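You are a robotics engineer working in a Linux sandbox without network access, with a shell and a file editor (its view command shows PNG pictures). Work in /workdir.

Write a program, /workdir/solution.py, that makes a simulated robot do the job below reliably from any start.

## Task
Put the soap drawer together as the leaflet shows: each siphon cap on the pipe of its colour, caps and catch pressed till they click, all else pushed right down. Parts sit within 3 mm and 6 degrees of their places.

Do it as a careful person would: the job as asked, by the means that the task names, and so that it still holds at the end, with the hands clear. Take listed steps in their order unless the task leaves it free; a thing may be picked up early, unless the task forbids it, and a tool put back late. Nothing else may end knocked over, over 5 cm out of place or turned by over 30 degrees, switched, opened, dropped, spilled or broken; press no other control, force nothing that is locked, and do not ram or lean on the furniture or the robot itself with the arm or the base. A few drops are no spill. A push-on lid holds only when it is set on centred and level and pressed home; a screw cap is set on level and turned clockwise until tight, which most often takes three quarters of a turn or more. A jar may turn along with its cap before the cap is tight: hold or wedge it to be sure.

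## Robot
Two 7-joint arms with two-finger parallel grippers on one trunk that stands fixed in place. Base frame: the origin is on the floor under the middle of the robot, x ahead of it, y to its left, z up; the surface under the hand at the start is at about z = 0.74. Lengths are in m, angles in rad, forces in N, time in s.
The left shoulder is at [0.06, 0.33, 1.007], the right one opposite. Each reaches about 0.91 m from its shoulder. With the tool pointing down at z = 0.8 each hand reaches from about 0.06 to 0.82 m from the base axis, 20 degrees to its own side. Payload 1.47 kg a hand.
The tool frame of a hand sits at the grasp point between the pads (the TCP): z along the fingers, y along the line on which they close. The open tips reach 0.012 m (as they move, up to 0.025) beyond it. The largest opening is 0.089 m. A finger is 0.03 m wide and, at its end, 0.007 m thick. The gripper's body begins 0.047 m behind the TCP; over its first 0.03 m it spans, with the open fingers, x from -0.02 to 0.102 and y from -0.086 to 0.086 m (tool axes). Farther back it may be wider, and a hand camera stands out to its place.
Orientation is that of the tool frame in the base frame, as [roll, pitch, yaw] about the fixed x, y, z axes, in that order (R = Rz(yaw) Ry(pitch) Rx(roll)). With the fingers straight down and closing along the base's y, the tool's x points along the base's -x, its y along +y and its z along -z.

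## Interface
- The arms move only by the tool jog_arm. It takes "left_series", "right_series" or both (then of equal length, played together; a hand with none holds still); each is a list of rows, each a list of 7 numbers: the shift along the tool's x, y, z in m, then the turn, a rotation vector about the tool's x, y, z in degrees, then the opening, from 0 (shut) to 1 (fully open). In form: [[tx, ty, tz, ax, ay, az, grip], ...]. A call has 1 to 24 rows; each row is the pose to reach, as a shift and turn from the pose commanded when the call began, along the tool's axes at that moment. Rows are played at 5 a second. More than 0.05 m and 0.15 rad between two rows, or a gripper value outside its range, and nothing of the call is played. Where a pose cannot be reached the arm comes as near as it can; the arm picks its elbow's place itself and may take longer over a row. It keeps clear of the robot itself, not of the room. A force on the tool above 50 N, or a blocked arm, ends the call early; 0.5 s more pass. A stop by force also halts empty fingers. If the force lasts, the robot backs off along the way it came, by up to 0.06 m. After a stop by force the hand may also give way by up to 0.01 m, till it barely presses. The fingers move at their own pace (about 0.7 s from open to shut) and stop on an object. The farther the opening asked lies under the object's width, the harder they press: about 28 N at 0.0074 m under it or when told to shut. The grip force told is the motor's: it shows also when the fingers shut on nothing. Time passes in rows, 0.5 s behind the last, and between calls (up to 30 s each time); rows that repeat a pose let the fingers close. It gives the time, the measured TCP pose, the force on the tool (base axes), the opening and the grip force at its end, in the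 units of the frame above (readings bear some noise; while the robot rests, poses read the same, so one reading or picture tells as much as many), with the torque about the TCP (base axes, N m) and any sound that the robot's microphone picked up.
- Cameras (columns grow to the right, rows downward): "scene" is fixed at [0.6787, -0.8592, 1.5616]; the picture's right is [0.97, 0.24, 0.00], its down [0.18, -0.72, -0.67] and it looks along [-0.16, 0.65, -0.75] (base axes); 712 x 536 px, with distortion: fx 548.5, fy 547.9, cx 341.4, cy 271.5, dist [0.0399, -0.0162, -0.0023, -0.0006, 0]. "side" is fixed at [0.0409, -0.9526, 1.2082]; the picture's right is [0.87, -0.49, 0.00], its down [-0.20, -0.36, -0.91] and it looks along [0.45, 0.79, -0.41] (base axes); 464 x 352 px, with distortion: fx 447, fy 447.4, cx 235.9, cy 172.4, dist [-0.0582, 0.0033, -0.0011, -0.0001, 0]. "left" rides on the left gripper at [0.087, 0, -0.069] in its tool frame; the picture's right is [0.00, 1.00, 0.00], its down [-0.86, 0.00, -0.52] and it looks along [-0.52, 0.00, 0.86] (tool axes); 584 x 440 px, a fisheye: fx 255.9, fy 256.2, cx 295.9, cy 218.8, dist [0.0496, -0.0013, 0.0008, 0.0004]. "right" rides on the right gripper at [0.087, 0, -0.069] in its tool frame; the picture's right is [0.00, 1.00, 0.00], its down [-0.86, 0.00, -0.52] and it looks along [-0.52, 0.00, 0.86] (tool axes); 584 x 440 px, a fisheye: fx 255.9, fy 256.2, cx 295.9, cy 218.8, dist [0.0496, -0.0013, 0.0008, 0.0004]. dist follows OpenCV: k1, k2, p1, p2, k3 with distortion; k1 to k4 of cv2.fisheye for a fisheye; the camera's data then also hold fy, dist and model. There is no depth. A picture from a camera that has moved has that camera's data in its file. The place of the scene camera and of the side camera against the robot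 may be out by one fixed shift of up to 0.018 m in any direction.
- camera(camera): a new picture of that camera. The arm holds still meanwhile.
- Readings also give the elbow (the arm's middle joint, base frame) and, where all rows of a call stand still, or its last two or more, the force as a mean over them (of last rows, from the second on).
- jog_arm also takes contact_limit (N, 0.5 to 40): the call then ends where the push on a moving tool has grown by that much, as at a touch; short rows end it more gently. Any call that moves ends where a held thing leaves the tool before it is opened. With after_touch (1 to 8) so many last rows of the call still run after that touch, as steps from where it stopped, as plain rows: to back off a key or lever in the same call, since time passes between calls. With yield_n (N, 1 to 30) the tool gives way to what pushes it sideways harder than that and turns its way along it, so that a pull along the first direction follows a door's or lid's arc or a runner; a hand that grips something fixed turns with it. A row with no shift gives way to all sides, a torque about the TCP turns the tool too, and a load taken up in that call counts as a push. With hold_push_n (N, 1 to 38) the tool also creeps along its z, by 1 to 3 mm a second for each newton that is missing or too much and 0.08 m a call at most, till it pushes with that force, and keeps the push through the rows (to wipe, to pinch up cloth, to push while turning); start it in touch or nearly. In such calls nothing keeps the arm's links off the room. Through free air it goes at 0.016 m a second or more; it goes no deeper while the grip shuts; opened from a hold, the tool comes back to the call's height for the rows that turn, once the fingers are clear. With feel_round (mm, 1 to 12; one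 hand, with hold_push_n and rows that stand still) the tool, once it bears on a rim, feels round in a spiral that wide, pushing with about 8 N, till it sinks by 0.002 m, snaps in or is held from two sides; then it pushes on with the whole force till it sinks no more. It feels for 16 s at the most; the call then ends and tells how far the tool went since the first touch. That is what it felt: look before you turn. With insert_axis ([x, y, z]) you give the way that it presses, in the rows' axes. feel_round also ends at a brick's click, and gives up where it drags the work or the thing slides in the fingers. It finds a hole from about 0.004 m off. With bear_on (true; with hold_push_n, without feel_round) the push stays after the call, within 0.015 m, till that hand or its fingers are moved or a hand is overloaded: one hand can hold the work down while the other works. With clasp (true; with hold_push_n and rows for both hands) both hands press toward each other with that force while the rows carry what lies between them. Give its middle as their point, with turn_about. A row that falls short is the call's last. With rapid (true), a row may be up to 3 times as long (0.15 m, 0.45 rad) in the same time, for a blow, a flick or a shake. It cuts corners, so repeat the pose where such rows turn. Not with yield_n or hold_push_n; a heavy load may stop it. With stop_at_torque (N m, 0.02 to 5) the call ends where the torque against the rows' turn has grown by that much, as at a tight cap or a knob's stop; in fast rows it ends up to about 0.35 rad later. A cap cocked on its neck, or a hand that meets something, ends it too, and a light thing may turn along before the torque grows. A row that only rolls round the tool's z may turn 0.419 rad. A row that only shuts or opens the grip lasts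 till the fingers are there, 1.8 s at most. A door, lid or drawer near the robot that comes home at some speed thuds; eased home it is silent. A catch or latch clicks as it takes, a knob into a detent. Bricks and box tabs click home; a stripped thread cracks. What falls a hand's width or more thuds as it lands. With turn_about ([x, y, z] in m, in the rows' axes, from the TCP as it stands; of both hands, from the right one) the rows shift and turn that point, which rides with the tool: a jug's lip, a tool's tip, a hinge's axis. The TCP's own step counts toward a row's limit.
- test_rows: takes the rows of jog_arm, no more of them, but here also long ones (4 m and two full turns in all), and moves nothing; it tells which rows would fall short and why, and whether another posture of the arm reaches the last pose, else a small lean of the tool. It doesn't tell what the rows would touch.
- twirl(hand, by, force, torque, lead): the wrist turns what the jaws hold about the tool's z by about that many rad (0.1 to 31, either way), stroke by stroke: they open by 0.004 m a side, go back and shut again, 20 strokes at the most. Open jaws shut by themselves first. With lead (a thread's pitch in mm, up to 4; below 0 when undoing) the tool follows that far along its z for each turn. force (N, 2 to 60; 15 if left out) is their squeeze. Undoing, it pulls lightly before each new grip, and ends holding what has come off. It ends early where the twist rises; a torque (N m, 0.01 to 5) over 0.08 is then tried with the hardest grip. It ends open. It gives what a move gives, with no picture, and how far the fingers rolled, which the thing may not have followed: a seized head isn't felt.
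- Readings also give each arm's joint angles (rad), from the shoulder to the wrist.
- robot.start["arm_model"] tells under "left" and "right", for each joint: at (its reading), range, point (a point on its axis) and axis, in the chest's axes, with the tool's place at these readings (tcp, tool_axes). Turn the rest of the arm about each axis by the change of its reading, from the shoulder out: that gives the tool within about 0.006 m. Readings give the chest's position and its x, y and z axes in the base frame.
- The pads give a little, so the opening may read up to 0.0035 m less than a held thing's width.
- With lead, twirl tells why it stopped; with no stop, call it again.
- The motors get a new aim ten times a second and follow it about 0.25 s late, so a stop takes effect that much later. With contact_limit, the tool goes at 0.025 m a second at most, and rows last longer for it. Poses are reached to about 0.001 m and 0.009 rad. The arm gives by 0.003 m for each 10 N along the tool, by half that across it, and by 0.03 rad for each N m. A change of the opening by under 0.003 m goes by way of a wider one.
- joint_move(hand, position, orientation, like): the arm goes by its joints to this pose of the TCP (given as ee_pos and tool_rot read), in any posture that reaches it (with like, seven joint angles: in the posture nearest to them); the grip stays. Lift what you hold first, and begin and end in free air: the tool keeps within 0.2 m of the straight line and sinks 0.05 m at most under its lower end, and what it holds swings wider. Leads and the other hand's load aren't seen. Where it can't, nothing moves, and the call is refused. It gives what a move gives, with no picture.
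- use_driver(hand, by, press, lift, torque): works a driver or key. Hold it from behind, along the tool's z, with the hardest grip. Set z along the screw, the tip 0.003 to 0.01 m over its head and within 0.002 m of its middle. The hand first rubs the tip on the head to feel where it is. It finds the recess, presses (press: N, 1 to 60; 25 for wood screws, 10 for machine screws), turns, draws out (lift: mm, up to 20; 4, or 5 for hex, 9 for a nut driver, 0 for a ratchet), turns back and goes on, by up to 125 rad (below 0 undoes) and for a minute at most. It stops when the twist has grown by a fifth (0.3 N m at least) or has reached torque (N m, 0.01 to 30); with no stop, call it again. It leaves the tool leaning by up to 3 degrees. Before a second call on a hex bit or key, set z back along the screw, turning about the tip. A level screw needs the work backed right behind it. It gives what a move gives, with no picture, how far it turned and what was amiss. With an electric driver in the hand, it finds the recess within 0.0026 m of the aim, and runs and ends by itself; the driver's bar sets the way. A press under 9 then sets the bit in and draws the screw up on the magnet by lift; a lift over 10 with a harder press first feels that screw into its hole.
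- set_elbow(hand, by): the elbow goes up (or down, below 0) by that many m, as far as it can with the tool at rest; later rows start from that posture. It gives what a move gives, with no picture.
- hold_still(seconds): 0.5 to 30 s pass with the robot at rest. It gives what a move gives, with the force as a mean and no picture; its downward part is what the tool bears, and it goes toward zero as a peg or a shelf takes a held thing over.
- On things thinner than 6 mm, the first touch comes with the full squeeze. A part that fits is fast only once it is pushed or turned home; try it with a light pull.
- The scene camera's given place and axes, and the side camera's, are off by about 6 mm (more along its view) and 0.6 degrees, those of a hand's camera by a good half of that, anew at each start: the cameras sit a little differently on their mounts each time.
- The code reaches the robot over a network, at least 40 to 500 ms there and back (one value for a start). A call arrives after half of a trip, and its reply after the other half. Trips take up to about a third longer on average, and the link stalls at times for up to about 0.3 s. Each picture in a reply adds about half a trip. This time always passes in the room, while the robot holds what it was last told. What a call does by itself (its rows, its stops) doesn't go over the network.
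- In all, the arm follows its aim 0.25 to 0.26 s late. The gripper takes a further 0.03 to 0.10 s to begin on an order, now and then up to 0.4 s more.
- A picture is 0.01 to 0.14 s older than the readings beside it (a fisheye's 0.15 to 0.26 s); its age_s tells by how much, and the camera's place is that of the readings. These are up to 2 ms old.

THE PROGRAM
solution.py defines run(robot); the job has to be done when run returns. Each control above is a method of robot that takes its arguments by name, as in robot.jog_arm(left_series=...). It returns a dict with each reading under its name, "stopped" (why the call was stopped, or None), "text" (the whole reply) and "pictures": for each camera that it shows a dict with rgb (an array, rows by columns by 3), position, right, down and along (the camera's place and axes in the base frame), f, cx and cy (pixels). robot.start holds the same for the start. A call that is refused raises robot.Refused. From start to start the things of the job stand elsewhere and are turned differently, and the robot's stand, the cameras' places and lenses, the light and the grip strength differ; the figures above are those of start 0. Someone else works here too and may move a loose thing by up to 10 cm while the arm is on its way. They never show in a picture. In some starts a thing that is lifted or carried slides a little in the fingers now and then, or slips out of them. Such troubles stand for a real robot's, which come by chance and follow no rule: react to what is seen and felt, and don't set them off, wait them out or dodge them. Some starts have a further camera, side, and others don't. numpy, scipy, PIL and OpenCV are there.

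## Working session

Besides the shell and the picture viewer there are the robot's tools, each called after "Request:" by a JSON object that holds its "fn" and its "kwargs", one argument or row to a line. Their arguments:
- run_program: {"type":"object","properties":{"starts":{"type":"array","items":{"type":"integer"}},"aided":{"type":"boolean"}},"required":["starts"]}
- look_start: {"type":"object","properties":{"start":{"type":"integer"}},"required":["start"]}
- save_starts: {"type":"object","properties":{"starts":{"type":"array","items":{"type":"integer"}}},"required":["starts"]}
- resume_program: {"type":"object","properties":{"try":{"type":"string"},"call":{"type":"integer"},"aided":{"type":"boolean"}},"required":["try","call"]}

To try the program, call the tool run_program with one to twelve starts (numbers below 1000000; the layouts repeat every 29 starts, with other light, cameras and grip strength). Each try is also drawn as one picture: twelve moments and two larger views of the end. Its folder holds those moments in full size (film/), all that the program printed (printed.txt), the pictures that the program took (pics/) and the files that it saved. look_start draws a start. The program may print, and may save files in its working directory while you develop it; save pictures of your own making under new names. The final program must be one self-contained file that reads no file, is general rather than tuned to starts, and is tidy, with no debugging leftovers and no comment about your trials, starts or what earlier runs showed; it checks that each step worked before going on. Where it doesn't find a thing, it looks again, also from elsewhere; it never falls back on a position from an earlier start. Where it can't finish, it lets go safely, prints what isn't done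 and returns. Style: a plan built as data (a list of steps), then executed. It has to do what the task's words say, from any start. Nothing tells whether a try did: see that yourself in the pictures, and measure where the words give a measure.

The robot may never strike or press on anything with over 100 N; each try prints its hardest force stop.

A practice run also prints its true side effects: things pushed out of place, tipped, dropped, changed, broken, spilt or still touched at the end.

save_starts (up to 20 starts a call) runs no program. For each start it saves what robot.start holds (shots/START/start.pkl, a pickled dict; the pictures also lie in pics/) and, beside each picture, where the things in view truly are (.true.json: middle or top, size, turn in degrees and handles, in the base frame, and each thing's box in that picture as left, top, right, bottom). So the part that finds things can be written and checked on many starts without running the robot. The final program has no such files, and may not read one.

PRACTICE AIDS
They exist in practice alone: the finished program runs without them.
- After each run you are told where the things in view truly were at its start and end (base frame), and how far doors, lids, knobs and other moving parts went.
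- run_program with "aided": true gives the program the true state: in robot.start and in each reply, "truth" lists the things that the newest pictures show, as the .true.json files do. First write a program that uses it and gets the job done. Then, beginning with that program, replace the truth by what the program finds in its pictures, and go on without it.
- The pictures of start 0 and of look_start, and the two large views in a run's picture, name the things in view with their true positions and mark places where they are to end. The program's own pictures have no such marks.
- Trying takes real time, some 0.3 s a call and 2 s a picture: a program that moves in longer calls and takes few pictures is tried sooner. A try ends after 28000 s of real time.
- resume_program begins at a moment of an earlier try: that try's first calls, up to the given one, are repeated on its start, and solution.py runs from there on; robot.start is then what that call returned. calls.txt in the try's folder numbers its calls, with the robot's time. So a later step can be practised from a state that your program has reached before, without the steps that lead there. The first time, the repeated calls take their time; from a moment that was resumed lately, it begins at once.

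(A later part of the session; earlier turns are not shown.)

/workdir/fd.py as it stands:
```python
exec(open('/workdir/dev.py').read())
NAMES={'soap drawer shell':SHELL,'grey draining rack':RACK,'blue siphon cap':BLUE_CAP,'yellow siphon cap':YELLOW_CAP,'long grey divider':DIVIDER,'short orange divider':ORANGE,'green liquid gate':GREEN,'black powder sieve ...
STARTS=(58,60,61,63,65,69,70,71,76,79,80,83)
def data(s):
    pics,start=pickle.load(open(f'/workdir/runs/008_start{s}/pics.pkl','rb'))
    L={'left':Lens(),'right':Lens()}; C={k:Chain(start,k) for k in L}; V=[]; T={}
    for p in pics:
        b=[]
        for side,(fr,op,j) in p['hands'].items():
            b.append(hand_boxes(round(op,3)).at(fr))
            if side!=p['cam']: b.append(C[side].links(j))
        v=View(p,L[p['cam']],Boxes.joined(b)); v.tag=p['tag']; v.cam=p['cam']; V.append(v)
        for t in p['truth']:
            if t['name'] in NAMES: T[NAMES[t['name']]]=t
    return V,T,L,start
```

```bash
cd /workdir && cat src/70_look* src/80_grasp*
```

```text
# ---------------------------------------------------------------- looking

SEEN, CLEARLY_SEEN = 0.22, 0.36
SURVEY_SPOTS = ((0.52, 0.06), (0.72, 0.1), (0.72, 0.4), (0.5, 0.38))
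SEARCH_ROUNDS = (0, 0.14, 0.3, 0.14, np.inf, 0.14, 0.14)


def picture(cell, hand):
    reply = cell.robot.camera(camera=hand.side)
    return View(reply["pictures"][hand.side], hand.lens, Boxes.joined([hand.boxes(), cell.other(hand).body()]))


def looking(hand, point, distance, heading, lean):
    """The tool frame from which the camera sees the point, a little above the fingers."""
    rotation = turn(heading * Z) @ turn(lean * Y) @ DOWN
    return pose(point - rotation @ carry(hand.camera, [0, -0.12 * distance, distance]), rotation)


def viewpoints(cell, hand, kind, frame, distance, earlier):
    """Free tool frames to look at a thing from: first those near at hand that show much of it, and anew."""
    middle, other = carry(frame, kind.shape.middle), cell.other(hand)
    tools = [looking(hand, middle, distance, heading, lean) for heading in np.arange(16) * np.pi / 8
             for lean in (0.5, 0.25, 0.0, -0.25, -0.5, -0.75)]
    busy = Boxes.joined([whole_arm(other).at(pose(-drop * Z)) for drop in (0, 0.06) if other.load])
    things = cell.things()
    screens = Boxes.joined([cell.screens(kind)] + [other.body()] * bool(other.load))
    choices = []
    for tool, joints, fine in zip(tools, *hand.chain.solve(tools)):
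        boxes = outfit(hand).at(tool)
        if not fine or hand.chain.slack(tool) < 0 or boxes.lowest() < SAFE_HEIGHT or room(boxes, things) < 0.02:
            continue
        if Boxes.joined([boxes, hand.chain.links(joints)]).clearance(busy, 0.05) < 0.03:
            continue
        eye = (tool @ hand.camera)[:3, 3]
        index, outline = kind.shape.edges_from(carry(inverse(frame), eye))
        points = carry(frame, kind.shape.points[index[outline]])
        shown = ~Boxes.joined([screens, boxes]).hide(eye, points)
        if shown.mean() > 0.15:
            spread = np.linalg.eigvalsh(np.cov(unit(points[shown] - eye).T))[1:].prod() ** 0.25
            news = min([np.linalg.norm(np.cross(unit(eye - middle), unit(view.frame[:3, 3] - middle)))
                        for view in earlier] + [0.8])
            choices.append((np.log(shown.mean() * spread * (news + 0.05)) - 0.07 * effort(hand, tool, joints), tool))
    return [tool for _, tool in sorted(choices, key=lambda choice: -choice[0])]


def look_at(cell, hands, kind, frame, distance, earlier):
    """A picture of a thing by the first of the hands that gets to a viewpoint, or None."""
    for hand in hands:
        for tool in [tool for extra in (0, 0.05, 0.12) for tool in
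                     viewpoints(cell, hand, kind, frame, distance + extra, earlier)[:2]][:2]:
            with contextlib.suppress(NoWay):
                travel(cell, hand, tool, aside=not cell.other(hand).load)
                return picture(cell, hand)
    return None


def nearest_hands(cell, point):
    return sorted(cell.hands, key=lambda hand: np.linalg.norm(hand.chain.shoulder - point) + bool(hand.load))


def survey(cell):
    """Pictures of the whole table, straight down from high above."""
    views, rotation = [], turn(np.pi * Z) @ turn(0.54 * Y) @ DOWN
    for hand in (hand for hand in cell.hands if not hand.load):
        park(cell, cell.other(hand))
        hand.asked = IDLE_OPENING
        for x, y in SURVEY_SPOTS:
            eye = hand.outward * y + [x, 0, TABLE + 0.41]
            travel(cell, hand, pose(eye - rotation @ hand.camera[:3, 3], rotation))
            views.append(picture(cell, hand))
    return views


def search(cell, kind, views, rests, within=np.inf):
    """The best fit of a thing anywhere so near its last known place, or None."""
    near = carry(cell.at.get(kind, np.eye(4)), kind.shape.middle)
    others = {other: frame for other, frame in cell.at.items() if other is not kind}
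    walls = [other.shape.boxes.at(frame).grown(0.005) for other, frame in others.items()
             if other in (SHELL, PANEL) and kind.shape.colour == "white"]
    floors = cell.ground.floors(others, near, within)
    return identify(kind, rests, views, floors, Boxes.joined([cell.screens(kind), *walls]), kind.shape.colour != "white")


def calibrate(cell):
    """Learns how the two cameras really sit, from pictures of the shell from several sides."""
    views = []
    for hand in cell.hands[::-1]:
        own = []
        for _ in range(4):
            own += filter(None, [look_at(cell, [hand], SHELL, cell.at[SHELL], 0.22, own)])
        views += own
    fit = settled(SHELL, cell.at[SHELL], cell.screens(SHELL))
    former = [(hand.lens.twist, hand.lens.weight) for hand in cell.hands]
    adjust([fit], views, WIDE, calibrate=True)
    if fit.score < CLEARLY_SEEN:
        for hand, (twist_before, weight) in zip(cell.hands, former):
            hand.lens.twist, hand.lens.weight = twist_before, weight
        raise Trouble("the shell was not seen clearly")
    cell.note(SHELL, fit.frame)


def take_stock(cell):
    """Finds the table, the shell and then every other thing."""
    cell.at.clear()
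    views = survey(cell)
    cell.ground = Ground(views)
    shell = search(cell, SHELL, views[:4], rests_of(SHELL)[:1])
    if shell is None:
        raise Trouble("the shell was not found")
    cell.note(SHELL, shell.frame)
    calibrate(cell)
    for kind in (RACK, PANEL, BLUE_CAP, YELLOW_CAP, SIEVE, CUP, COVER, CATCH, ORANGE, GREEN, DIVIDER):
        for rests in (rests_of(kind)[:3 if kind in (CATCH, DIVIDER) else 1], rests_of(kind)):
            fit = search(cell, kind, views, rests)
            if fit and fit.score > SEEN:
                cell.note(kind, fit.frame)
                break


def refit(cell, kind, views, frame):
    """The best fit of a resting thing that starts from the frame."""
    return best_fit(lambda start: settled(kind, start, cell.screens(kind)), [frame], views)


def locate(cell, kind):
    """Looks closely at a thing, and farther and farther round if it is not there; gives the views of it."""
    views = []
    for within in SEARCH_ROUNDS:
        fit = None
        if kind in cell.at:
            hands = nearest_hands(cell, cell.at[kind][:3, 3])
            distance = 0.3 if within > 0.2 else 0.22 if kind is SHELL else 0.17
            views += filter(None, [look_at(cell, hands, kind, cell.at[kind], distance, views[-2:])])
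            fit = right_way_round(kind, refit(cell, kind, views[-2:], cell.at[kind]), views[-2:])
            if fit.score > SEEN:
                cell.note(kind, fit.frame)
            if fit.score > CLEARLY_SEEN and (len(views) > 1 or stands_firmly(kind, fit.frame)):
                return views[-2:]
        if within == np.inf or kind not in cell.at:
            views, within = survey(cell), np.inf
        rival = within and search(cell, kind, views, rests_of(kind)[:1 if kind is SHELL else None], within)
        if rival and rival.score > max(SEEN, fit.score + 0.06 if fit and fit.score > SEEN else 0):
            cell.note(kind, rival.frame)
        elif 0 < within < np.inf and fit.score > SEEN and len(views) > 1:
            return views[-2:]
    raise Trouble(f"the {kind.name} was not found")


def regauge(cell, hand, views):
    """The best fit of a held thing: as it was taken or, where that is clearly better, slid between the pads."""
    kind, screens = hand.load.kind, cell.screens(hand.load.kind)
    contact = hand.frame @ pose(Z * (tip_reach(hand.load.grasp.width) - 0.007))

    def pinched(shift, swing, frame):
        play = leeway(frame, hand.frame[:3, :3], (shift, 0.0007, shift), (0.015, swing, 0.015))
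        return Fit(kind.shape, frame, play, screens)

    fit = best_fit(functools.partial(pinched, 0.001, 0.008), [hand.held()], views)
    slides = [(0, 0, 0)] + [(x, z, swing) for x in (-0.008, 0, 0.008) for z in (0, 0.008)
                            for swing in (-0.4, -0.2, 0, 0.2, 0.4) if fit.score < CLEARLY_SEEN + 0.15]
    starts = [contact @ twist([x, 0, z, 0, swing, 0]) @ inverse(contact) @ hand.held() for x, z, swing in slides]
    slid = best_fit(functools.partial(pinched, 0.005, 0.1), starts, views, [FAR])
    return slid if slid.score > fit.score + 0.05 else fit


def measured(cell, kind, views, turned=False):
    """A thing's frame as the pictures show it, held or at rest; None if it is not about where it was taken to be."""
    hand = cell.holder(kind)
    fit = regauge(cell, hand, views) if hand else refit(cell, kind, views, cell.at[kind])
    fit = right_way_round(kind, fit, views) if turned else fit
    return fit.frame if fit.score > SEEN else None


def remeasure(cell, kind, views, turned=False):
    """Sets a thing's frame right by the pictures; false if they do not show it there."""
    frame = measured(cell, kind, views, turned)
    if frame is not None:
        cell.note(kind, frame)
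    return frame is not None

# ---------------------------------------------------------------- choosing grasps

BACK_OFF = 0.045
TILTS = np.radians([0, 12, -12, 24, -24, 36, -36, 48, -48])
PICK_SPARES, RELEASE_SPARES = (0.016, 0.009, 0.005), (0.014, 0.007, 0.004)


@dataclass
class Stand:
    """A hand at a thing: its grasp, the thing's frame, how wide the fingers may open there, and the cost."""
    hand: Hand
    grasp: Grasp
    thing: np.ndarray
    opening: float
    cost: float = 0.0

    @property
    def tool(self):
        return self.thing @ self.grasp.frame


@functools.lru_cache(None)
def grasps_of(kind, pressing=False):
    """Every grasp that a thing's pinches allow, or every way to press on it."""
    grasps = []
    for rank, pinch in enumerate(pinch for pinch in kind.pinches if (pinch.width == 0) == pressing):
        width, across = pinch.width / 1000, np.eye(3)[pinch.axis]
        ways = [side * axis for axis in np.delete(np.eye(3), pinch.axis, 0) for side in (1, -1)]
        for (k, point), (j, depth), way, tilt in itertools.product(
                enumerate(pinch.points), enumerate(pinch.depths), ways, TILTS):
            aside = np.cross(across, way)
            along = way * np.cos(tilt) + aside * np.sin(tilt)
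            tip = (point + way * (depth - 15 * abs(np.sin(tilt))) + aside * 10 * np.sin(2 * tilt)) / 1000
            grasps += [Grasp(pose(tip - along * tip_reach(width), np.c_[np.cross(closing, along), closing, along]),
                             width, 0.25 * rank ** 2 + 0.02 * k + 0.12 * j) for closing in (across, -across)]
    return grasps


@functools.lru_cache(None)
def skewed_grasps_of(kind):
    """Grasps that come at a thing's faces askew; they do for sliding it, as it turns to fit the fingers."""
    return [Grasp(about @ standing(0, 0, 0, skew) @ inverse(about) @ grasp.frame, grasp.width, grasp.cost + abs(skew))
            for grasp in grasps_of(kind) if grasp.frame[2, 2] < -0.5 and abs(grasp.frame[2, 1]) < 0.1
            for about in [pose(carry(grasp.frame, 0.015 * Z))] for skew in (-0.7, -0.45, -0.2, 0.2, 0.45, 0.7)]


def drawing_back(tool, opening):
    """The room that a hand takes on its way to a frame or from it."""
    return Boxes.joined([hand_boxes(round(opening, 3)).at(backed(tool, share * BACK_OFF))
                         for share in np.linspace(0, 1, 4)])


def lifting(tool, opening):
    return Boxes.joined([hand_boxes(round(opening, 3)).at(shifted(tool, rise * Z)) for rise in (0, 0.02, 0.04)])


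@functools.lru_cache(None)
def goes_round(kind, grasp, opening):
    """Whether the hand gets into a grasp without meeting the thing itself."""
    return drawing_back(grasp.frame, opening).clearance(kind.shape.boxes, 0.0) > -0.0008


def stands(cell, hand, kind, frame, grasps, spares):
    """For each grasp that it can, the best way for a hand to take or leave a thing in a frame."""
    frames, obstacles, found = np.array(kind.alike(frame)), cell.things(kind), []
    tools = frames @ np.reshape([grasp.frame for grasp in grasps], (-1, 1, 4, 4))
    tilt = np.arccos(np.clip(-tools[..., 2, 2], -1, 1))
    slack = np.minimum(hand.chain.slack(tools), hand.chain.slack(pose(0.05 * Z) @ tools))
    likely = (tilt < 1.0) & (slack > 0)
    joints, fine = hand.chain.solve(tools[likely])
    costs = 2 * tilt ** 2 + 0.2 * ramp(slack, 0.03, 0)
    costs[likely] += np.where(fine, 0.2 * ramp(np.abs(joints[:, 6]), 2.0, 2.85), np.inf)
    costs[~likely] = np.inf
    for grasp, row, bounds in zip(grasps, tools, costs):
        best = Stand(hand, grasp, frame, 0.0, np.inf)
        for k, (rank, spare) in itertools.product(np.argsort(bounds), enumerate(spares)):
            cost, opening = bounds[k] + grasp.cost + 0.06 * rank ** 2, min(FULL_OPENING, grasp.width + spare)
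            if cost < best.cost and goes_round(kind, grasp, opening):
                wide = room(Boxes.joined([drawing_back(row[k], opening), lifting(row[k], grasp.width)]), obstacles, 0.004)
                cost += 0.6 * ramp(wide, 0.004, 0)
                if wide > 0.0008 and cost < best.cost:
                    best = Stand(hand, grasp, frames[k], opening, cost)
        found += [best] * bool(best.cost < np.inf)
    return sorted(found, key=lambda stand: stand.cost)


def all_stands(cell, kind, frame, grasps, spares):
    return sorted((stand for hand in cell.hands for stand in stands(cell, hand, kind, frame, grasps, spares)),
                  key=lambda stand: stand.cost)


def picks_of(cell, kind, frame):
    return all_stands(cell, kind, frame, grasps_of(kind), PICK_SPARES)


def best_carry(cell, kind, picks, frame):
    """The best of the picks from which the same hand can leave the thing in the frame, with that stand."""
    pairs = []
    for hand in cell.hands:
        own = {pick.grasp: pick for pick in picks if pick.hand is hand}
        pairs += [(own[place.grasp], place) for place in stands(cell, hand, kind, frame, list(own), RELEASE_SPARES)]
    return min(pairs, key=lambda pair: pair[0].cost + pair[1].cost, default=None)


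def free_frames(cell, kind, rests):
    """Frames in which a thing could rest on free table, first where both hands reach best."""
    radius = np.linalg.norm(kind.shape.corners - kind.shape.middle, axis=1).max()
    spots, obstacles = cell.ground.grid[::6, ::6].reshape(-1, 3), cell.things(kind)
    spots = sorted(spots[cell.ground.margin(spots) > radius + 0.02],
                   key=lambda spot: max(np.linalg.norm(hand.chain.shoulder - spot) for hand in cell.hands))
    for spot, rest, heading in itertools.product(spots, rests, np.arange(0, 2 * np.pi / min(kind.fold, 2), np.pi / 4)):
        frame = standing(*spot[:2], 0, heading) @ rest
        if spot[0] > 0.36 and kind.shape.boxes.at(frame).clearance(obstacles) > 0.028:
            yield frame


def best_stopover(cell, kind, picks, rests, goal=None):
    """A pick and a place on the table for a thing; if a goal is given, one from which it can be carried there."""
    pairs = (best_carry(cell, kind, picks, frame) for frame in itertools.islice(free_frames(cell, kind, rests), 60))
    for pick, place in itertools.islice(filter(None, pairs), 8):
        if goal is None or best_carry(cell, kind, picks_of(cell, kind, place.thing), goal):
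            return pick, place
    return None


def meeting(giver, taker):
    """A frame above the table in which both hands can have their grasps on a thing, or None."""
    one, other = giver.grasp.frame, taker.grasp.frame
    if not -0.6 < one[:3, 2] @ other[:3, 2] < 0.75 or drawing_back(one, giver.grasp.width + 0.012).clearance(
            drawing_back(other, taker.grasp.width + PICK_SPARES[0]), 0.008) < 0.007:
        return None
    across, up, outward = unit(other[:3, 2] - one[:3, 2]), -unit(other[:3, 2] + one[:3, 2]), giver.hand.outward
    level = np.c_[np.cross(outward, Z), outward, Z] @ np.c_[np.cross(across, up), across, up].T
    frames = np.array([pose((ahead, 0, TABLE + 0.2), turn(heading * Z) @ level) @ pose(-(one + other)[:3, 3] / 2)
                       for heading in (0, 0.35, -0.35, 0.7, -0.7) for ahead in (0.5, 0.44, 0.56)])
    postures = [stand.hand.chain.solve(frames @ stand.grasp.frame) for stand in (giver, taker)]
    for frame, giving, gives, taking, takes in zip(frames, *postures[0], *postures[1]):
        if gives and takes and giver.hand.chain.links(giving).clearance(taker.hand.chain.links(taking)) > 0.02:
            return frame
    return None


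def best_handover(cell, kind, picks, goal):
    """The stands of a hand that can pick a thing and of the other, which can take it from there to the goal."""
    places = [Stand(place.hand, Grasp(same @ place.grasp.frame, place.grasp.width), goal, 0.0, place.cost)
              for place in all_stands(cell, kind, goal, grasps_of(kind), RELEASE_SPARES)[:150]
              for same in kind.alike(np.eye(4))[::max(1, kind.fold // 4)]]
    pairs = [(pick, place) for pick in picks[:150] for place in places if pick.hand is not place.hand]
    for pick, place in sorted(pairs, key=lambda pair: pair[0].cost + pair[1].cost):
        frame = meeting(pick, place)
        if frame is not None:
            return pick, Stand(place.hand, place.grasp, frame, min(FULL_OPENING, place.grasp.width + PICK_SPARES[0]))
    return None


def ease(cell, step, shell):
    """How easily the hand that is to bring a part reaches its place, were the shell in that frame."""
    spot = pose(carry(shell, step.place[:3, 3] * [1, 1, 0]) + 0.11 * Z, DOWN)
    near = nearest_hands(cell, cell.at.get(step.kind, shell)[:3, 3])
    return min(hand.chain.slack(spot) for hand in near[:2 if step.kind is DIVIDER else 1])


def first_slide(cell, kind, picks, frames):
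    """The first of the frames to which one of the picks can slide a thing over free table, with that pick."""
    start, boxes = cell.at[kind], kind.shape.boxes
    obstacles = cell.things(kind, *(cell.contents() if kind is SHELL else ()))
    tight = min(0.008, boxes.at(start).clearance(obstacles) - 0.001)
    for frame in frames:
        path = np.array(glide(start, frame, 0.015))
        if cell.ground.margin(carry(frame, boxes.middle)).min() < 0.02 or any(
                boxes.at(passed).clearance(obstacles) < tight for passed in path):
            continue
        for pick in picks[:40]:
            tools, chain = path @ inverse(start) @ pick.tool, pick.hand.chain
            if chain.slack(tools).min() > 0 and all(room(drawing_back(tool, pick.opening), obstacles) > 0.002
                                                    for tool in tools) and chain.solve(tools)[1].all():
                return pick, tools[-1]
    return None


def shifts_of(frame):
    return [shifted(frame, (x, y, 0)) for x in np.arange(-0.24, 0.07, 0.015) for y in np.arange(-0.18, 0.19, 0.015)]


def shell_slide(cell, steps):
    """A slide of the shell to where the steps left are easier and the last part has room; or None."""
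    shell, last = cell.at[SHELL], steps[-1]
    whole = Boxes.joined([SHELL.shape.boxes, last.kind.shape.boxes.at(last.place)])
    obstacles = cell.things(SHELL, *cell.contents(), last.kind)

    def worth(frame):
        eases = np.minimum([ease(cell, step, frame) for step in steps], 0.03)
        cramped = ramp(whole.at(frame).clearance(obstacles), 0.008, 0.002)
        return (eases[0] + eases.min() + eases.mean()) / 3 - 0.05 * gap(frame, shell)[0] - 0.05 * cramped

    needed = worth(shell) + 0.012
    frames = sorted((frame for frame in shifts_of(shell) if worth(frame) > needed), key=worth, reverse=True)
    return frames and first_slide(cell, SHELL, picks_of(cell, SHELL, shell), frames)


def nearer_slide(cell, kind, picks):
    """A slide that brings a far thing within easy reach, or nearer to it; or None."""
    start = cell.at[kind]

    def worth(frame):
        spot = pose(carry(frame, kind.shape.middle) + 0.02 * Z, DOWN)
        return min(0.02, max(hand.chain.slack(spot) for hand in cell.hands)) - 0.1 * gap(frame, start)[0]

    needed = worth(start) + 0.02
    frames = sorted((frame for frame in shifts_of(start) if worth(frame) > needed), key=worth, reverse=True)
    return frames and first_slide(cell, kind, picks or all_stands(
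        cell, kind, start, skewed_grasps_of(kind), (0.016, 0.028, 0.04)), frames)
```

```bash
cd /workdir && cat src/90_act* src/95_plan* tail.py rp.py ed.py build.sh
```

```text
# ---------------------------------------------------------------- handling things

HOVER = 0.064
TOUCH, DRAG, PUSHES = 5.0, 14.0, (10.0, 15.0, 21.0, 28.0)


def draw_back(hand, distance=BACK_OFF):
    hand.follow(glide(hand.frame, backed(hand.frame, distance), 0.006))


def lift(hand, height):
    hand.follow(glide(hand.frame, shifted(hand.frame, height * Z), 0.009))


def seize(cell, kind, stand, views, squarely=True):
    """Comes up to a thing, makes sure by one more look that it is still there, and shuts the fingers on it."""
    hand, giver, before = stand.hand, cell.holder(kind), cell.where(kind)
    hand.asked = stand.opening
    travel(cell, hand, backed(stand.tool, BACK_OFF), aside=not giver)
    view = picture(cell, hand)
    alone = measured(cell, kind, [view])
    if alone is None:
        raise Trouble(f"the {kind.name} is no longer where it was seen")
    if np.linalg.norm(carry(alone - before, kind.shape.middle)) > 0.006 or not remeasure(cell, kind, [view] + views):
        cell.note(kind, alone)
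    thing = cell.where(kind) @ inverse(before) @ stand.thing
    if kind.fold > 2:
        thing[:3, :3] = turn(swing_between(stand.thing[:3, 2], thing[:3, 2])) @ stand.thing[:3, :3]
    tool = thing @ stand.grasp.frame
    if gap(tool, stand.tool)[0] > 0.005 or gap(tool, stand.tool)[1] > 0.12:
        raise Trouble(f"the {kind.name} has moved")
    hand.trim(backed(tool, 0.03), 0.0007)
    if hand.feel(tool, TOUCH) or gap(hand.frame, tool)[0] < 0.003:
        hand.trim(tool, 0.0007)
        hand.set_opening(0)
        width = stand.grasp.width if squarely else hand.opening
        if max(SHUT, width - 0.005) < hand.opening < width + 0.003:
            hand.load = Load(kind, Grasp(inverse(thing) @ hand.frame, width))
            return
        hand.set_opening(stand.opening)
    draw_back(hand)
    raise Trouble(f"the fingers did not get hold of the {kind.name}")


def take(cell, kind, pick, views):
    seize(cell, kind, pick, views)
    lift(pick.hand, 0.04)


def let_go(cell, hand, opening):
    cell.release(hand)
    hand.set_opening(opening)
    draw_back(hand)


def put_down(cell, place):
    hand = place.hand
    travel(cell, hand, shifted(place.tool, 0.04 * Z))
    hand.feel(shifted(place.tool, -0.006 * Z), TOUCH / 2, 0.002)
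    let_go(cell, hand, max(place.opening, hand.opening + 0.004))


def watch(cell, hand, earlier=()):
    """Pictures of a held thing, by its own hand's camera and by the other's."""
    own = picture(cell, hand)
    other = look_at(cell, [cell.other(hand)], hand.load.kind, hand.held(), 0.2, [own, *earlier])
    return [own] + [other] * bool(other)


def hand_over(cell, giver, taker):
    """Passes a thing on in the air, once the pictures show that it is held as was thought."""
    kind, grasp = giver.load.kind, giver.load.grasp
    travel(cell, giver, taker.thing @ grasp.frame)
    views = watch(cell, giver)
    views += watch(cell, giver, views[1:])[1:]
    if not remeasure(cell, kind, views, turned=True):
        giver.load.doubtful = True
        raise Trouble(f"the {kind.name} was not seen in the hand")
    if gap(grasp.frame, giver.load.grasp.frame)[1] > 0.15 or gap(grasp.frame, giver.load.grasp.frame)[0] > 0.02:
        return
    seize(cell, kind, Stand(taker.hand, taker.grasp, giver.held(), taker.opening), views[1:])
    let_go(cell, giver, grasp.width + 0.012)
    park(cell, giver)


def slide(cell, kind, pick, tool):
    """Slides a thing over the table by as much as the tool's frame lies from the pick."""
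    seize(cell, kind, pick, [], squarely=False)
    pick.hand.feel(shifted(pick.hand.frame, (tool - pick.tool)[:3, 3]), DRAG, 0.005)
    let_go(cell, pick.hand, pick.opening)
    locate(cell, kind)


def follow_shell(cell, views):
    """Brings the shell's frame up to date from pictures of the work on it."""
    if not remeasure(cell, SHELL, views):
        locate(cell, SHELL)
        raise Trouble("the shell had to be found again")


def push_home(hand, step, height):
    """Pushes harder and harder until the part clicks, or is down by the given measure of its height."""
    for force in PUSHES if step.clicks else PUSHES[:2]:
        hand.push(force)
        if hand.clicked if step.clicks else height() < 0.001:
            break
    hand.push(1.0, 5)


def insert(cell, step, place):
    """Lines a held part up over its place, feels it in and pushes it home; true if it clicked."""
    hand, seat = place.hand, inverse(cell.at[SHELL]) @ place.thing

    def aim(height):
        return cell.at[SHELL] @ pose(height * Z) @ seat @ hand.load.grasp.frame

    def height():
        return hand.held()[2, 3] - TABLE - seat[2, 3]

    travel(cell, hand, aim(HOVER - seat[2, 3]))
    views, hand.clicked = [], False
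    for attempt in range(3):
        views = watch(cell, hand, views[1:])
        follow_shell(cell, views)
        if not remeasure(cell, step.kind, views, turned=True) and attempt < 2:
            continue
        if gap(aim(0), place.tool)[0] > 0.012 or gap(aim(0), place.tool)[1] > 0.1:
            return False
        hand.trim(aim(height()), 0.001)
        if hand.feel(aim(step.entry + 0.003), TOUCH):
            hand.trim(aim(step.entry + 0.003), 0.0003, step.lever)
            hand.feel(aim(-0.002), TOUCH, 0.002)
        if abs(height() - step.entry) < 0.005:
            hand.push(PUSHES[0], 2, feel_round=3)
        if height() < step.entry - 0.005:
            push_home(hand, step, height)
            reached = cell.at[SHELL] @ pose(max(0.0, height()) * Z) @ seat
            let_go(cell, hand, place.opening)
            cell.note(step.kind, reached)
            return hand.clicked
        lift(hand, max(0.006, HOVER - seat[2, 3] - height()))
    hand.load.doubtful = True
    raise Trouble(f"the {step.kind.name} would not go in")


def press(cell, step):
    """Presses a part home with the shut fingers; true if it clicked."""
    stand = next(iter(all_stands(cell, step.kind, cell.at[step.kind], grasps_of(step.kind, True), (0,))), None)
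    if stand is None:
        raise Trouble(f"no hand gets at the {step.kind.name} to press it")
    hand, home = stand.hand, stand.tool[2, 3] - misplacement(cell, step)[1]
    hand.asked, hand.clicked = 0.0, False
    travel(cell, hand, shifted(stand.tool, 0.03 * Z))
    hand.trim(shifted(stand.tool, 0.006 * Z), 0.0007)
    if not hand.feel(shifted(stand.tool, Z * (home - 0.005 - stand.tool[2, 3])), TOUCH, 0.002):
        push_home(hand, step, lambda: hand.frame[2, 3] - home)
    lift(hand, 0.04)
    return hand.clicked


def misplacement(cell, step):
    """How far a part is beside its place, how far above it, and by how much it is turned."""
    goal, frame = cell.at[SHELL] @ step.place, cell.at[step.kind]
    off = carry(frame, step.kind.shape.middle) - carry(goal, step.kind.shape.middle)
    angle = min(gap(same, goal)[1] for same in step.kind.alike(frame))
    return np.linalg.norm(off[:2]), off[2], np.arccos(min(1, frame[2, 2])) if step.kind.fold > 2 else angle


def inspect(cell, step):
    """Looks at a part in the shell from two sides; gives the views if they show it there."""
    views, frame = [], cell.at[step.kind]
    for _ in range(2):
        views += filter(None, [look_at(cell, nearest_hands(cell, frame[:3, 3]), step.kind, frame, 0.17, views)])
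    follow_shell(cell, views)
    return remeasure(cell, step.kind, views) and views

# ---------------------------------------------------------------- the plan

@dataclass
class Step:
    """A part, its place in the shell's frame, how far above that it first meets its guides, and whether it clicks."""
    kind: Kind
    place: np.ndarray
    entry: float
    clicks: bool = False

    @property
    def lever(self):
        return np.linalg.norm(self.kind.shape.corners[:, :2], axis=1).max().clip(0.03, 0.06)


def at(x, y, z, degrees=0):
    return standing(x / 1000, y / 1000, z / 1000, np.radians(degrees))


PLAN = [
    Step(BLUE_CAP, at(41, -28, 12), entry=0.022, clicks=True),
    Step(YELLOW_CAP, at(41, 60, 12), entry=0.022, clicks=True),
    Step(DIVIDER, at(5, 0, 4), entry=0.048),
    Step(ORANGE, at(40.75, 0, 4, 90), entry=0.048),
    Step(GREEN, at(-35.75, 45.3, 4, 90), entry=0.048),
    Step(SIEVE, at(-35.75, 73.2, 4), entry=0.048),
    Step(CUP, at(-36, -40, 4.5), entry=0.0065),
    Step(COVER, at(40.75, -51, 40), entry=0.012),
    Step(CATCH, at(41, 113.6, 24), entry=0.016, clicks=True),
    Step(PANEL, at(0, -112, 0.5), entry=0.0515),
]


def steady_rests(kind):
    """The ways of resting in which a thing can be left on the table."""
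    return rests_of(kind, 1.5)[0 if kind.stands else 1:]


def best_way(cell, step, picks):
    """The plainest way on for a part: its name, the pick that it begins with, and the stand that it leads to."""
    kind, goal = step.kind, cell.at[SHELL] @ step.place
    direct = best_carry(cell, kind, picks, goal)
    ways = (("carry", lambda: direct and (kind.stands or direct[1].cost < 1.0) and direct),
            ("put down", lambda: kind.stands and best_stopover(cell, kind, picks, rests_of(kind)[:1], goal)),
            ("hand over", lambda: best_handover(cell, kind, picks, goal)),
            ("carry", lambda: direct),
            ("put down", lambda: best_stopover(cell, kind, picks, steady_rests(kind))))
    return next(((name, *pair) for name, way in ways if (pair := way())), (None, None, None))


def holding(hand):
    return [Stand(hand, hand.load.grasp, hand.held(), hand.opening)]


def fetch(cell, steps, views):
    """Picks a part up; where it or its place is hard to reach, it or the shell is slid nearer first."""
    step, kind = steps[0], steps[0].kind
    picks = picks_of(cell, kind, cell.at[kind])
    pair = best_carry(cell, kind, picks, cell.at[SHELL] @ step.place)
    if not pair or pair[1].cost > 0.6:
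        if move := (ease(cell, step, cell.at[SHELL]) < 0 or step is steps[-1]) and shell_slide(cell, steps):
            return slide(cell, SHELL, *move)
        if move := (not picks or picks[0].cost > 1.2 and not kind.stands) and nearer_slide(cell, kind, picks):
            return slide(cell, kind, *move)
    pick = best_way(cell, step, picks)[1]
    if pick is None:
        raise Trouble(f"no hand can get hold of the {kind.name}")
    take(cell, kind, pick, views)


def set_aside(cell, hand):
    """Sets a held thing down on free table: steadily if that can be, else as it hangs from the fingers."""
    kind, tool = hand.load.kind, pose(rotation=DOWN)
    hanging = pose(Z * (TABLE + 0.002 - outfit(hand).at(tool).lowest())) @ tool @ inverse(hand.load.grasp.frame)
    pair = best_stopover(cell, kind, holding(hand), steady_rests(kind)) or best_stopover(cell, kind, holding(hand), [hanging])
    if pair is None:
        raise Trouble(f"there is no room to set the {kind.name} down")
    put_down(cell, pair[1])


def deliver(cell, step, hand):
    """Takes a held part on toward its place; true if it clicked in."""
    way, _, stand = (None,) * 3 if hand.load.doubtful else best_way(cell, step, holding(hand))
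    if way == "carry":
        return insert(cell, step, stand)
    if way == "hand over":
        hand_over(cell, hand, stand)
    elif way == "put down":
        put_down(cell, stand)
    else:
        set_aside(cell, hand)
    return False


def regroup(cell):
    """After a trouble: takes empty hands up out of the work, and makes sure of the shell."""
    for hand in cell.hands:
        if not hand.load and hand.boxes().lowest() < SAFE_HEIGHT:
            lift(hand, SAFE_HEIGHT + 0.005 - hand.boxes().lowest())
    locate(cell, SHELL)


def is_over_place(cell, step):
    if step.kind not in cell.at:
        return False
    aside, above, angle = misplacement(cell, step)
    return aside < 0.004 and above < step.entry - 0.003 and angle < 0.15


def carry_out(cell, steps):
    """Works at the first of the steps until the pictures show it done; false if that does not come about."""
    step, clicked, presses, troubled = steps[0], False, 0, False
    for _ in range(24):
        try:
            if troubled:
                regroup(cell)
                troubled = False
            if hand := cell.holder(step.kind):
                clicked, presses = deliver(cell, step, hand), 0
                continue
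            views = is_over_place(cell, step) and inspect(cell, step) or locate(cell, step.kind)
            placed = clicked or is_over_place(cell, step)
            down = placed and misplacement(cell, step)[1] < 0.0018
            if clicked or down and (presses or not step.clicks):
                cell.fitted.append(step.kind)
                return True
            if placed and presses < 2:
                presses += 1
                clicked = press(cell, step)
            else:
                fetch(cell, steps, views)
        except Trouble as trouble:
            print(f"{step.kind.name}: {trouble}")
            troubled = True
    return False


def stand_clear(cell):
    """Puts down whatever is still held, and takes both hands away."""
    for hand in cell.hands:
        with contextlib.suppress(Trouble):
            if hand.load:
                set_aside(cell, hand)
        with contextlib.suppress(Trouble):
            park(cell, hand)


def run(robot):
    cell, left = Cell(robot), list(PLAN)
    for _ in range(3):
        try:
            take_stock(cell)
        except Trouble as trouble:
            print(trouble)
            continue
        while left and carry_out(cell, left):
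            left.pop(0)
        break
    stand_clear(cell)
    print("Not done: " + ", ".join(step.kind.name for step in left) if left else "The drawer is put together.")


# ================= dev harness =================
import pickle, time, traceback, sys
LOG=open('log.txt','w'); np.set_printoptions(precision=2,suppress=True,linewidth=200)
NAMES={'soap drawer shell':SHELL,'grey draining rack':RACK,'blue siphon cap':BLUE_CAP,'yellow siphon cap':YELLOW_CAP,'long grey divider':DIVIDER,'short orange divider':ORANGE,'green liquid gate':GREEN,'black powder sieve':SIEVE,'purple gel cup':CUP,'teal softener cover':COVER,'red release catch':CATCH,'white front panel':PANEL}
ST=dict(t=0,n=0,depth=0,cell=None,pic=0,truth={})
def log(*a): print('%4d %5.0f'%(ST['n'],ST['t']),' '*ST['depth'],*a,file=LOG,flush=True)
def brief(x):
    if isinstance(x,Kind): return x.name
    if isinstance(x,Hand): return x.side
    if isinstance(x,Step): return x.kind.name
    if isinstance(x,Stand): return '[%s w%.0f o%.0f t%.0f c%.2f]'%(x.hand.side[0],x.grasp.width*1000,x.opening*1000,np.degrees(np.arccos(min(1,-x.tool[2,2]))),x.cost)
    if isinstance(x,(bool,np.bool_,str,type(None))): return str(x)
    if isinstance(x,float): return '%.4g'%x
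    return ''
def fr(F): return '%s r%s'%(np.round(F[:3,3]*1000,1),np.round(np.degrees(turn_of(F[:3,:3])),1))
def traced(name,after=None):
    f=globals()[name]
    def g(*a,**k):
        log(name,*filter(None,map(brief,a))); ST['depth']+=1
        try: r=f(*a,**k)
        except Trouble as e: log('TROUBLE',e); raise
        finally: ST['depth']-=1
        if after: after(r,*a)
        return r
    globals()[name]=g
def state(c):
    return dict(n=ST['n'],at={k.name:F for k,F in c.at.items()},fitted=[k.name for k in c.fitted],hands={h.side:dict(frame=h.frame,opening=h.opening,joints=h.joints,lens=(h.lens.twist,h.lens.weight,h.lens.cast),camera=h.camera,load=h.load and (h.load.kind.name,h.load.grasp.frame,h.load.grasp.width)) for h in c.hands},ground=c.ground and (c.ground.inland.astype(np.float32),vars(c.ground.back_row)))
INJECT=0
def drop(r,k):
    """dev only: lets a carried part fall now and then, to practise the recovery"""
    c=ST['cell']; rng=ST.setdefault('rng',np.random.default_rng(int(abs(r.start['left_ee_pos'][0]+r.start['right_ee_pos'][1])*1e4)))
    for h in c.hands:
        key=h.side+'_series'
        if h.load and not c.other(h).load and key in k and len(k)==1 and len(k[key])>4 and h.load.kind not in ST.setdefault('dropped',[]) and h.load.kind is not SHELL and rng.random()<INJECT:
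            ST['dropped'].append(h.load.kind); rows=k[key][:rng.integers(2,len(k[key])+1)]; last=rows[-1][:6]
            if len(rows)>1: r.jog_arm(**{key:rows}); last=[0.]*6
            r.jog_arm(**{key:[last+[min(1,(h.opening+0.012)/FULL_OPENING)]]*2}); rep=r.jog_arm(**{key:[[0.]*7]*2}); ST['n']+=2
            log('INJECTED DROP',h.load.kind.name,'tool',np.round(np.array(rep[h.side+'_ee_pos'])*1000)); ST['bad']=ST.get('bad',0)-1
            return rep
class Spy:
    def __init__(s,r): s.r=r; s.start=r.start; s.Refused=r.Refused
    def __getattr__(s,name):
        def call(**k):
            rep=drop(s.r,k) if INJECT and name=='jog_arm' else None
            rep=rep or getattr(s.r,name)(**k); ST['n']+=1; ST['t']=rep.get('time',ST['t'])
            for t in rep.get('truth') or []:
                if t['name'] in NAMES: ST['truth'][NAMES[t['name']]]=t
            odd={q:v for q,v in rep.items() if q not in s.start and q not in ('truth','every row is in reach') and 'mean' not in q and 'joints allow' not in q and q!='taken' and 'stopped in' not in q}
            if (rep['stopped'] and 'as much as was asked' not in rep['stopped'] or odd) and name!='test_rows': log('~',name,str(rep['stopped'])[:120],str(odd)[:120])
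            if name=='test_rows' and odd: log('~ short',str(odd)[:140])
            if name=='camera':
                ST['pic']+=1; pickle.dump((rep['pictures'][k['camera']],k['camera'],state(ST['cell']),rep.get('truth')),open('p%03d.pkl'%ST['pic'],'wb'))
            return rep
        return call
_picture=picture
def picture(cell,hand):
    v=_picture(cell,hand); v.tag='%s%d'%(hand.side[0],ST['pic']); return v
_refit=refit
def refit(cell,kind,views,frame):
    f=_refit(cell,kind,views,frame); k=0; frames=[frame]; t=ST['truth'].get(kind)
    log('refit',kind.name,','.join(v.tag for v in views),'%.2f'%f.score,'alt%d'%k*bool(k),'d',np.round((f.frame-frames[k])[:3,3]*1000,1),'%.1fdeg'%np.degrees(gap(f.frame,frames[k])[1]),*(['err',np.round(1000*(carry(f.frame,kind.shape.middle)-t['centre']))] if t else [])); return f
_adjust=adjust
def adjust(fits,*a,**k):
    r=_adjust(fits,*a,**k); ST.setdefault('scores',[]).append(round(float(fits[0].score),2)); return r
_gauge=regauge
def regauge(cell,hand,views,*a):
    ST['scores']=[]; r=_gauge(cell,hand,views,*a); t=ST['truth'].get(hand.load.kind)
    log('gauge',','.join(v.tag for v in views),'%.2f'%r.score,ST['scores'][:6],max(ST['scores']),fr(inverse(hand.frame)@r.frame@hand.load.grasp.frame),*(['err',np.round(1000*(carry(r.frame,r.shape.middle)-t['centre']))] if t else [])); return r
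_search=search
def search(cell,kind,*a):
    ST['searching']=1; f=_search(cell,kind,*a); ST['searching']=0; t=ST['truth'].get(kind)
    if f is None or f.score<0.3 or kind is DIVIDER or len(a)>2 or (t and np.linalg.norm(carry(f.frame,kind.shape.middle)-t['centre'])>0.005): log('search',kind.name,f and ('%.2f'%f.score,fr(f.frame)),t and t['centre'])
    return f
_feel=Hand.feel
def feel(h,target,limit,*a):
    r=_feel(h,target,limit,*a); log('feel',limit,r,'left',np.round((h.frame-target)[:3,3]*1000,1),'F',h.force,*(['z%.1f'%((h.held()[2,3]-TABLE)*1000)] if h.load else [])); return r
Hand.feel=feel
_open=Hand.set_opening
def set_opening(h,o): _open(h,o); log('opening %.1f -> %.1f'%(o*1000,h.opening*1000),'F',h.force)
Hand.set_opening=set_opening
for n in ('take_stock','locate','seize','put_down','hand_over','slide','press','unwind','survey','stand_clear','regroup','set_aside'): traced(n)
traced('insert',lambda r,*a: log('clicked',r))
traced('inspect',lambda r,c,s: log('=> seen',bool(r),'off',fr(inverse(c.at[SHELL]@s.place)@c.at[s.kind]),np.array(misplacement(c,s))*[1000,1000,57.3]))
traced('carry_out',lambda r,c,s: log('==== DONE' if r else '==== FAILED',s[0].kind.name))
_Cell=Cell
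def Cell(r): ST['cell']=_Cell(r); return ST['cell']
_run=run
def print(*a,_p=print,**k):
    if k: return _p(*a,**k)
    log('PRINT',*a); ST['bad']=ST.get('bad',0)+1
    if ST['bad']>=MAXBAD : raise RuntimeError('abort')
MAXBAD=8
_push=Hand.push
_rwr=right_way_round
def right_way_round(kind,fit,views):
    r=_rwr(kind,fit,views)
    if r is not fit and not ST.get('searching'): log('FLIP',kind.name,'%.2f -> %.2f'%(fit.score,r.score))
    return r
def push(h,f,*a,**k):
    _push(h,f,*a,**k); log('push',f,k or '','F',h.force,'tool',np.round(h.frame[:3,3]*1000,1),*(['z%.1f'%((h.held()[2,3]-TABLE)*1000)] if h.load else []))
Hand.push=push
def run(robot):
    pickle.dump(dict(robot.start),open('start.pkl','wb'))
    try: _run(Spy(robot))
    except RuntimeError: log('ABORT')
    except Exception: log(traceback.format_exc()); sys.stdout.write(traceback.format_exc()[-300:])
    pickle.dump(state(ST['cell']),open('end.pkl','wb')); log('cpu',time.process_time())
exec(open('/workdir/fd.py').read())
import sys
BY={k.name:k for k in NAMES.values()}
def load(run,n):
    """cell as it was at picture n, and the view"""
    d=glob.glob(f'/workdir/runs/{run}')[0]
    class R: start=pickle.load(open(d+'/start.pkl','rb'))
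    p,side,st,truth=pickle.load(open(d+'/p%03d.pkl'%n,'rb'))
    c=Cell(R); c.at={BY[k]:F for k,F in st['at'].items()}; c.fitted=[BY[k] for k in st['fitted']]; c.truth={NAMES[t['name']]:t for t in truth or [] if t['name'] in NAMES}
    for h in c.hands:
        s=st['hands'][h.side]; h.frame,h.opening,h.joints,h.camera=s['frame'],s['opening'],s['joints'],s['camera']; h.asked=h.opening
        h.lens.twist,h.lens.weight,h.lens.cast=s['lens']
        if s['load']: h.load=Load(BY[s['load'][0]],Grasp(s['load'][1],s['load'][2]))
    if st['ground']:
        g=Ground.__new__(Ground); g.grid=plane_grid(WORK_AREA,TABLE,0.005); g.inland=st['ground'][0]; g.back_row=Boxes(**st['ground'][1]); c.ground=g
    h=c.hands[side=='right']; R.camera=lambda camera:{'pictures':{camera:p}}
    v=picture(c,h); v.tag=side[0]+str(n); v.raw=p; return c,v
def crop(v,kind,F,size=(380,330),pad=25,blockers=None,reach=2):
    """overlay: green = edge found near the model, red = not"""
    pts=v.pixels(carry(F,kind.shape.corners)); lo=np.maximum(pts.min(0)-pad,0).astype(int); hi=np.minimum(pts.max(0)+pad,v.rgb.shape[1::-1]).astype(int)
    if (hi-lo).min()<4: return np.zeros((10,10,3),np.uint8)
    sc=min(size[0]/(hi-lo)[0],size[1]/(hi-lo)[1]); M=np.array([[sc,0,-lo[0]*sc],[0,sc,-lo[1]*sc]],float)
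    im=cv2.warpAffine((v.rgb*255).astype(np.uint8),M,tuple(((hi-lo)*sc).astype(int).tolist()),flags=cv2.INTER_CUBIC)
    e=find_edges(v,kind.shape,F,blockers or Boxes.joined([]),reach)
    if e:
        good=ramp(e.trust,0.07,0.3)*np.exp(-(misfit(e,F)[0]/0.9)**2)
        for u,g,o in zip((v.pixels(carry(F,e.points))-lo)*sc,good,e.outline): cv2.circle(im,(int(u[0]*16),int(u[1]*16)),20 if o else 12,(0,255,0) if g>0.4 else (255,0,0),-1,cv2.LINE_AA,4)
    return im
def strip(run,ns,kind,fn='v/a.png',n=4,**k):
    ims=[]
    for i in ns:
        c,v=load(run,i); ims.append(crop(v,kind,c.where(kind),blockers=c.screens(kind),**k))
    sheet(ims,n,fn,list(ns))
def sub(f,a,b,n=1):
    f='/workdir/'+(f if '.' in f else __import__('glob').glob('/workdir/src/'+f+'*')[0][9:]); s=open(f).read(); assert a in s,(f,a); open(f,'w').write(s.replace(a,b,n))
def redo(f,name,new):
    """replace a top-level def/class"""
    import re
    f=__import__('glob').glob('/workdir/src/'+f+'*')[0]; s=open(f).read()
    m=re.search(r'^(@[^\n]*\n)*(def|class) '+name+r'\b.*?(?=\n\n\n|\n\Z)',s,re.S|re.M); assert m,name
    s=s[:m.start()]+new.strip('\n')+s[m.end():]; open(f,'w').write(s.replace('\n\n\n\n\n\n','\n\n\n'))
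#!/bin/sh
cd /workdir; cat src/[0-9]*.py > solution.py
[ "$1" = dev ] && cat tail.py >> solution.py
python -c "compile(open('solution.py').read(),'s','exec')" && wc -l solution.py
```

```bash
cd /workdir && S(){ grep -v PRINT runs/014_start$1/log.txt | awk -v a=$2 -v b=$3 '$1>=a&&$1<=b' | cut -c1-165 | awk '{$1=$1};1'; }; for s in 152 166; do echo == $s; grep -n -E "carry_out|PRINT|ABORT" runs/014_start$s/log.txt | cut -c1-140; done
```

```text
== 152
4:  56    85  carry_out
35: 113   211  carry_out
41: 119   223   PRINT yellow cap: the yellow cap is no longer where it was seen
70: 171   307  carry_out
101: 233   420  carry_out
126: 280   498  carry_out
149: 323   570  carry_out
172: 369   640  carry_out
196: 409   692  carry_out
218: 446   746  carry_out
235: 480   804   PRINT red catch: no hand can get hold of the red catch
242: 491   835   PRINT red catch: no hand can get hold of the red catch
249: 503   870   PRINT red catch: no hand can get hold of the red catch
256: 512   894   PRINT red catch: no hand can get hold of the red catch
263: 521   912   PRINT red catch: no hand can get hold of the red catch
270: 530   930   PRINT red catch: no hand can get hold of the red catch
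305: 593  1044  carry_out
328: 632  1105  PRINT The drawer is put together.
329: 632  1105  ABORT
== 166
4:  57    99  carry_out
29: 102   210  carry_out
53: 143   283  carry_out
84: 209   403  carry_out
107: 253   484  carry_out
133: 299   571  carry_out
155: 342   647  carry_out
191: 396   746  carry_out
213: 435   813  carry_out
217: 441   823   PRINT red catch: no hand can get hold of the red catch
224: 450   862   PRINT red catch: no hand can get hold of the red catch
231: 459   897   PRINT red catch: no hand can get hold of the red catch
238: 468   932   PRINT red catch: no hand can get hold of the red catch
245: 477   965   PRINT red catch: no hand can get hold of the red catch
252: 486   999   PRINT red catch: no hand can get hold of the red catch
275: 532  1133   PRINT red catch: the red catch slipped out of the fingers
284: 547  1165   PRINT red catch: no hand can get hold of the red catch
285: 547  1165  ABORT
```

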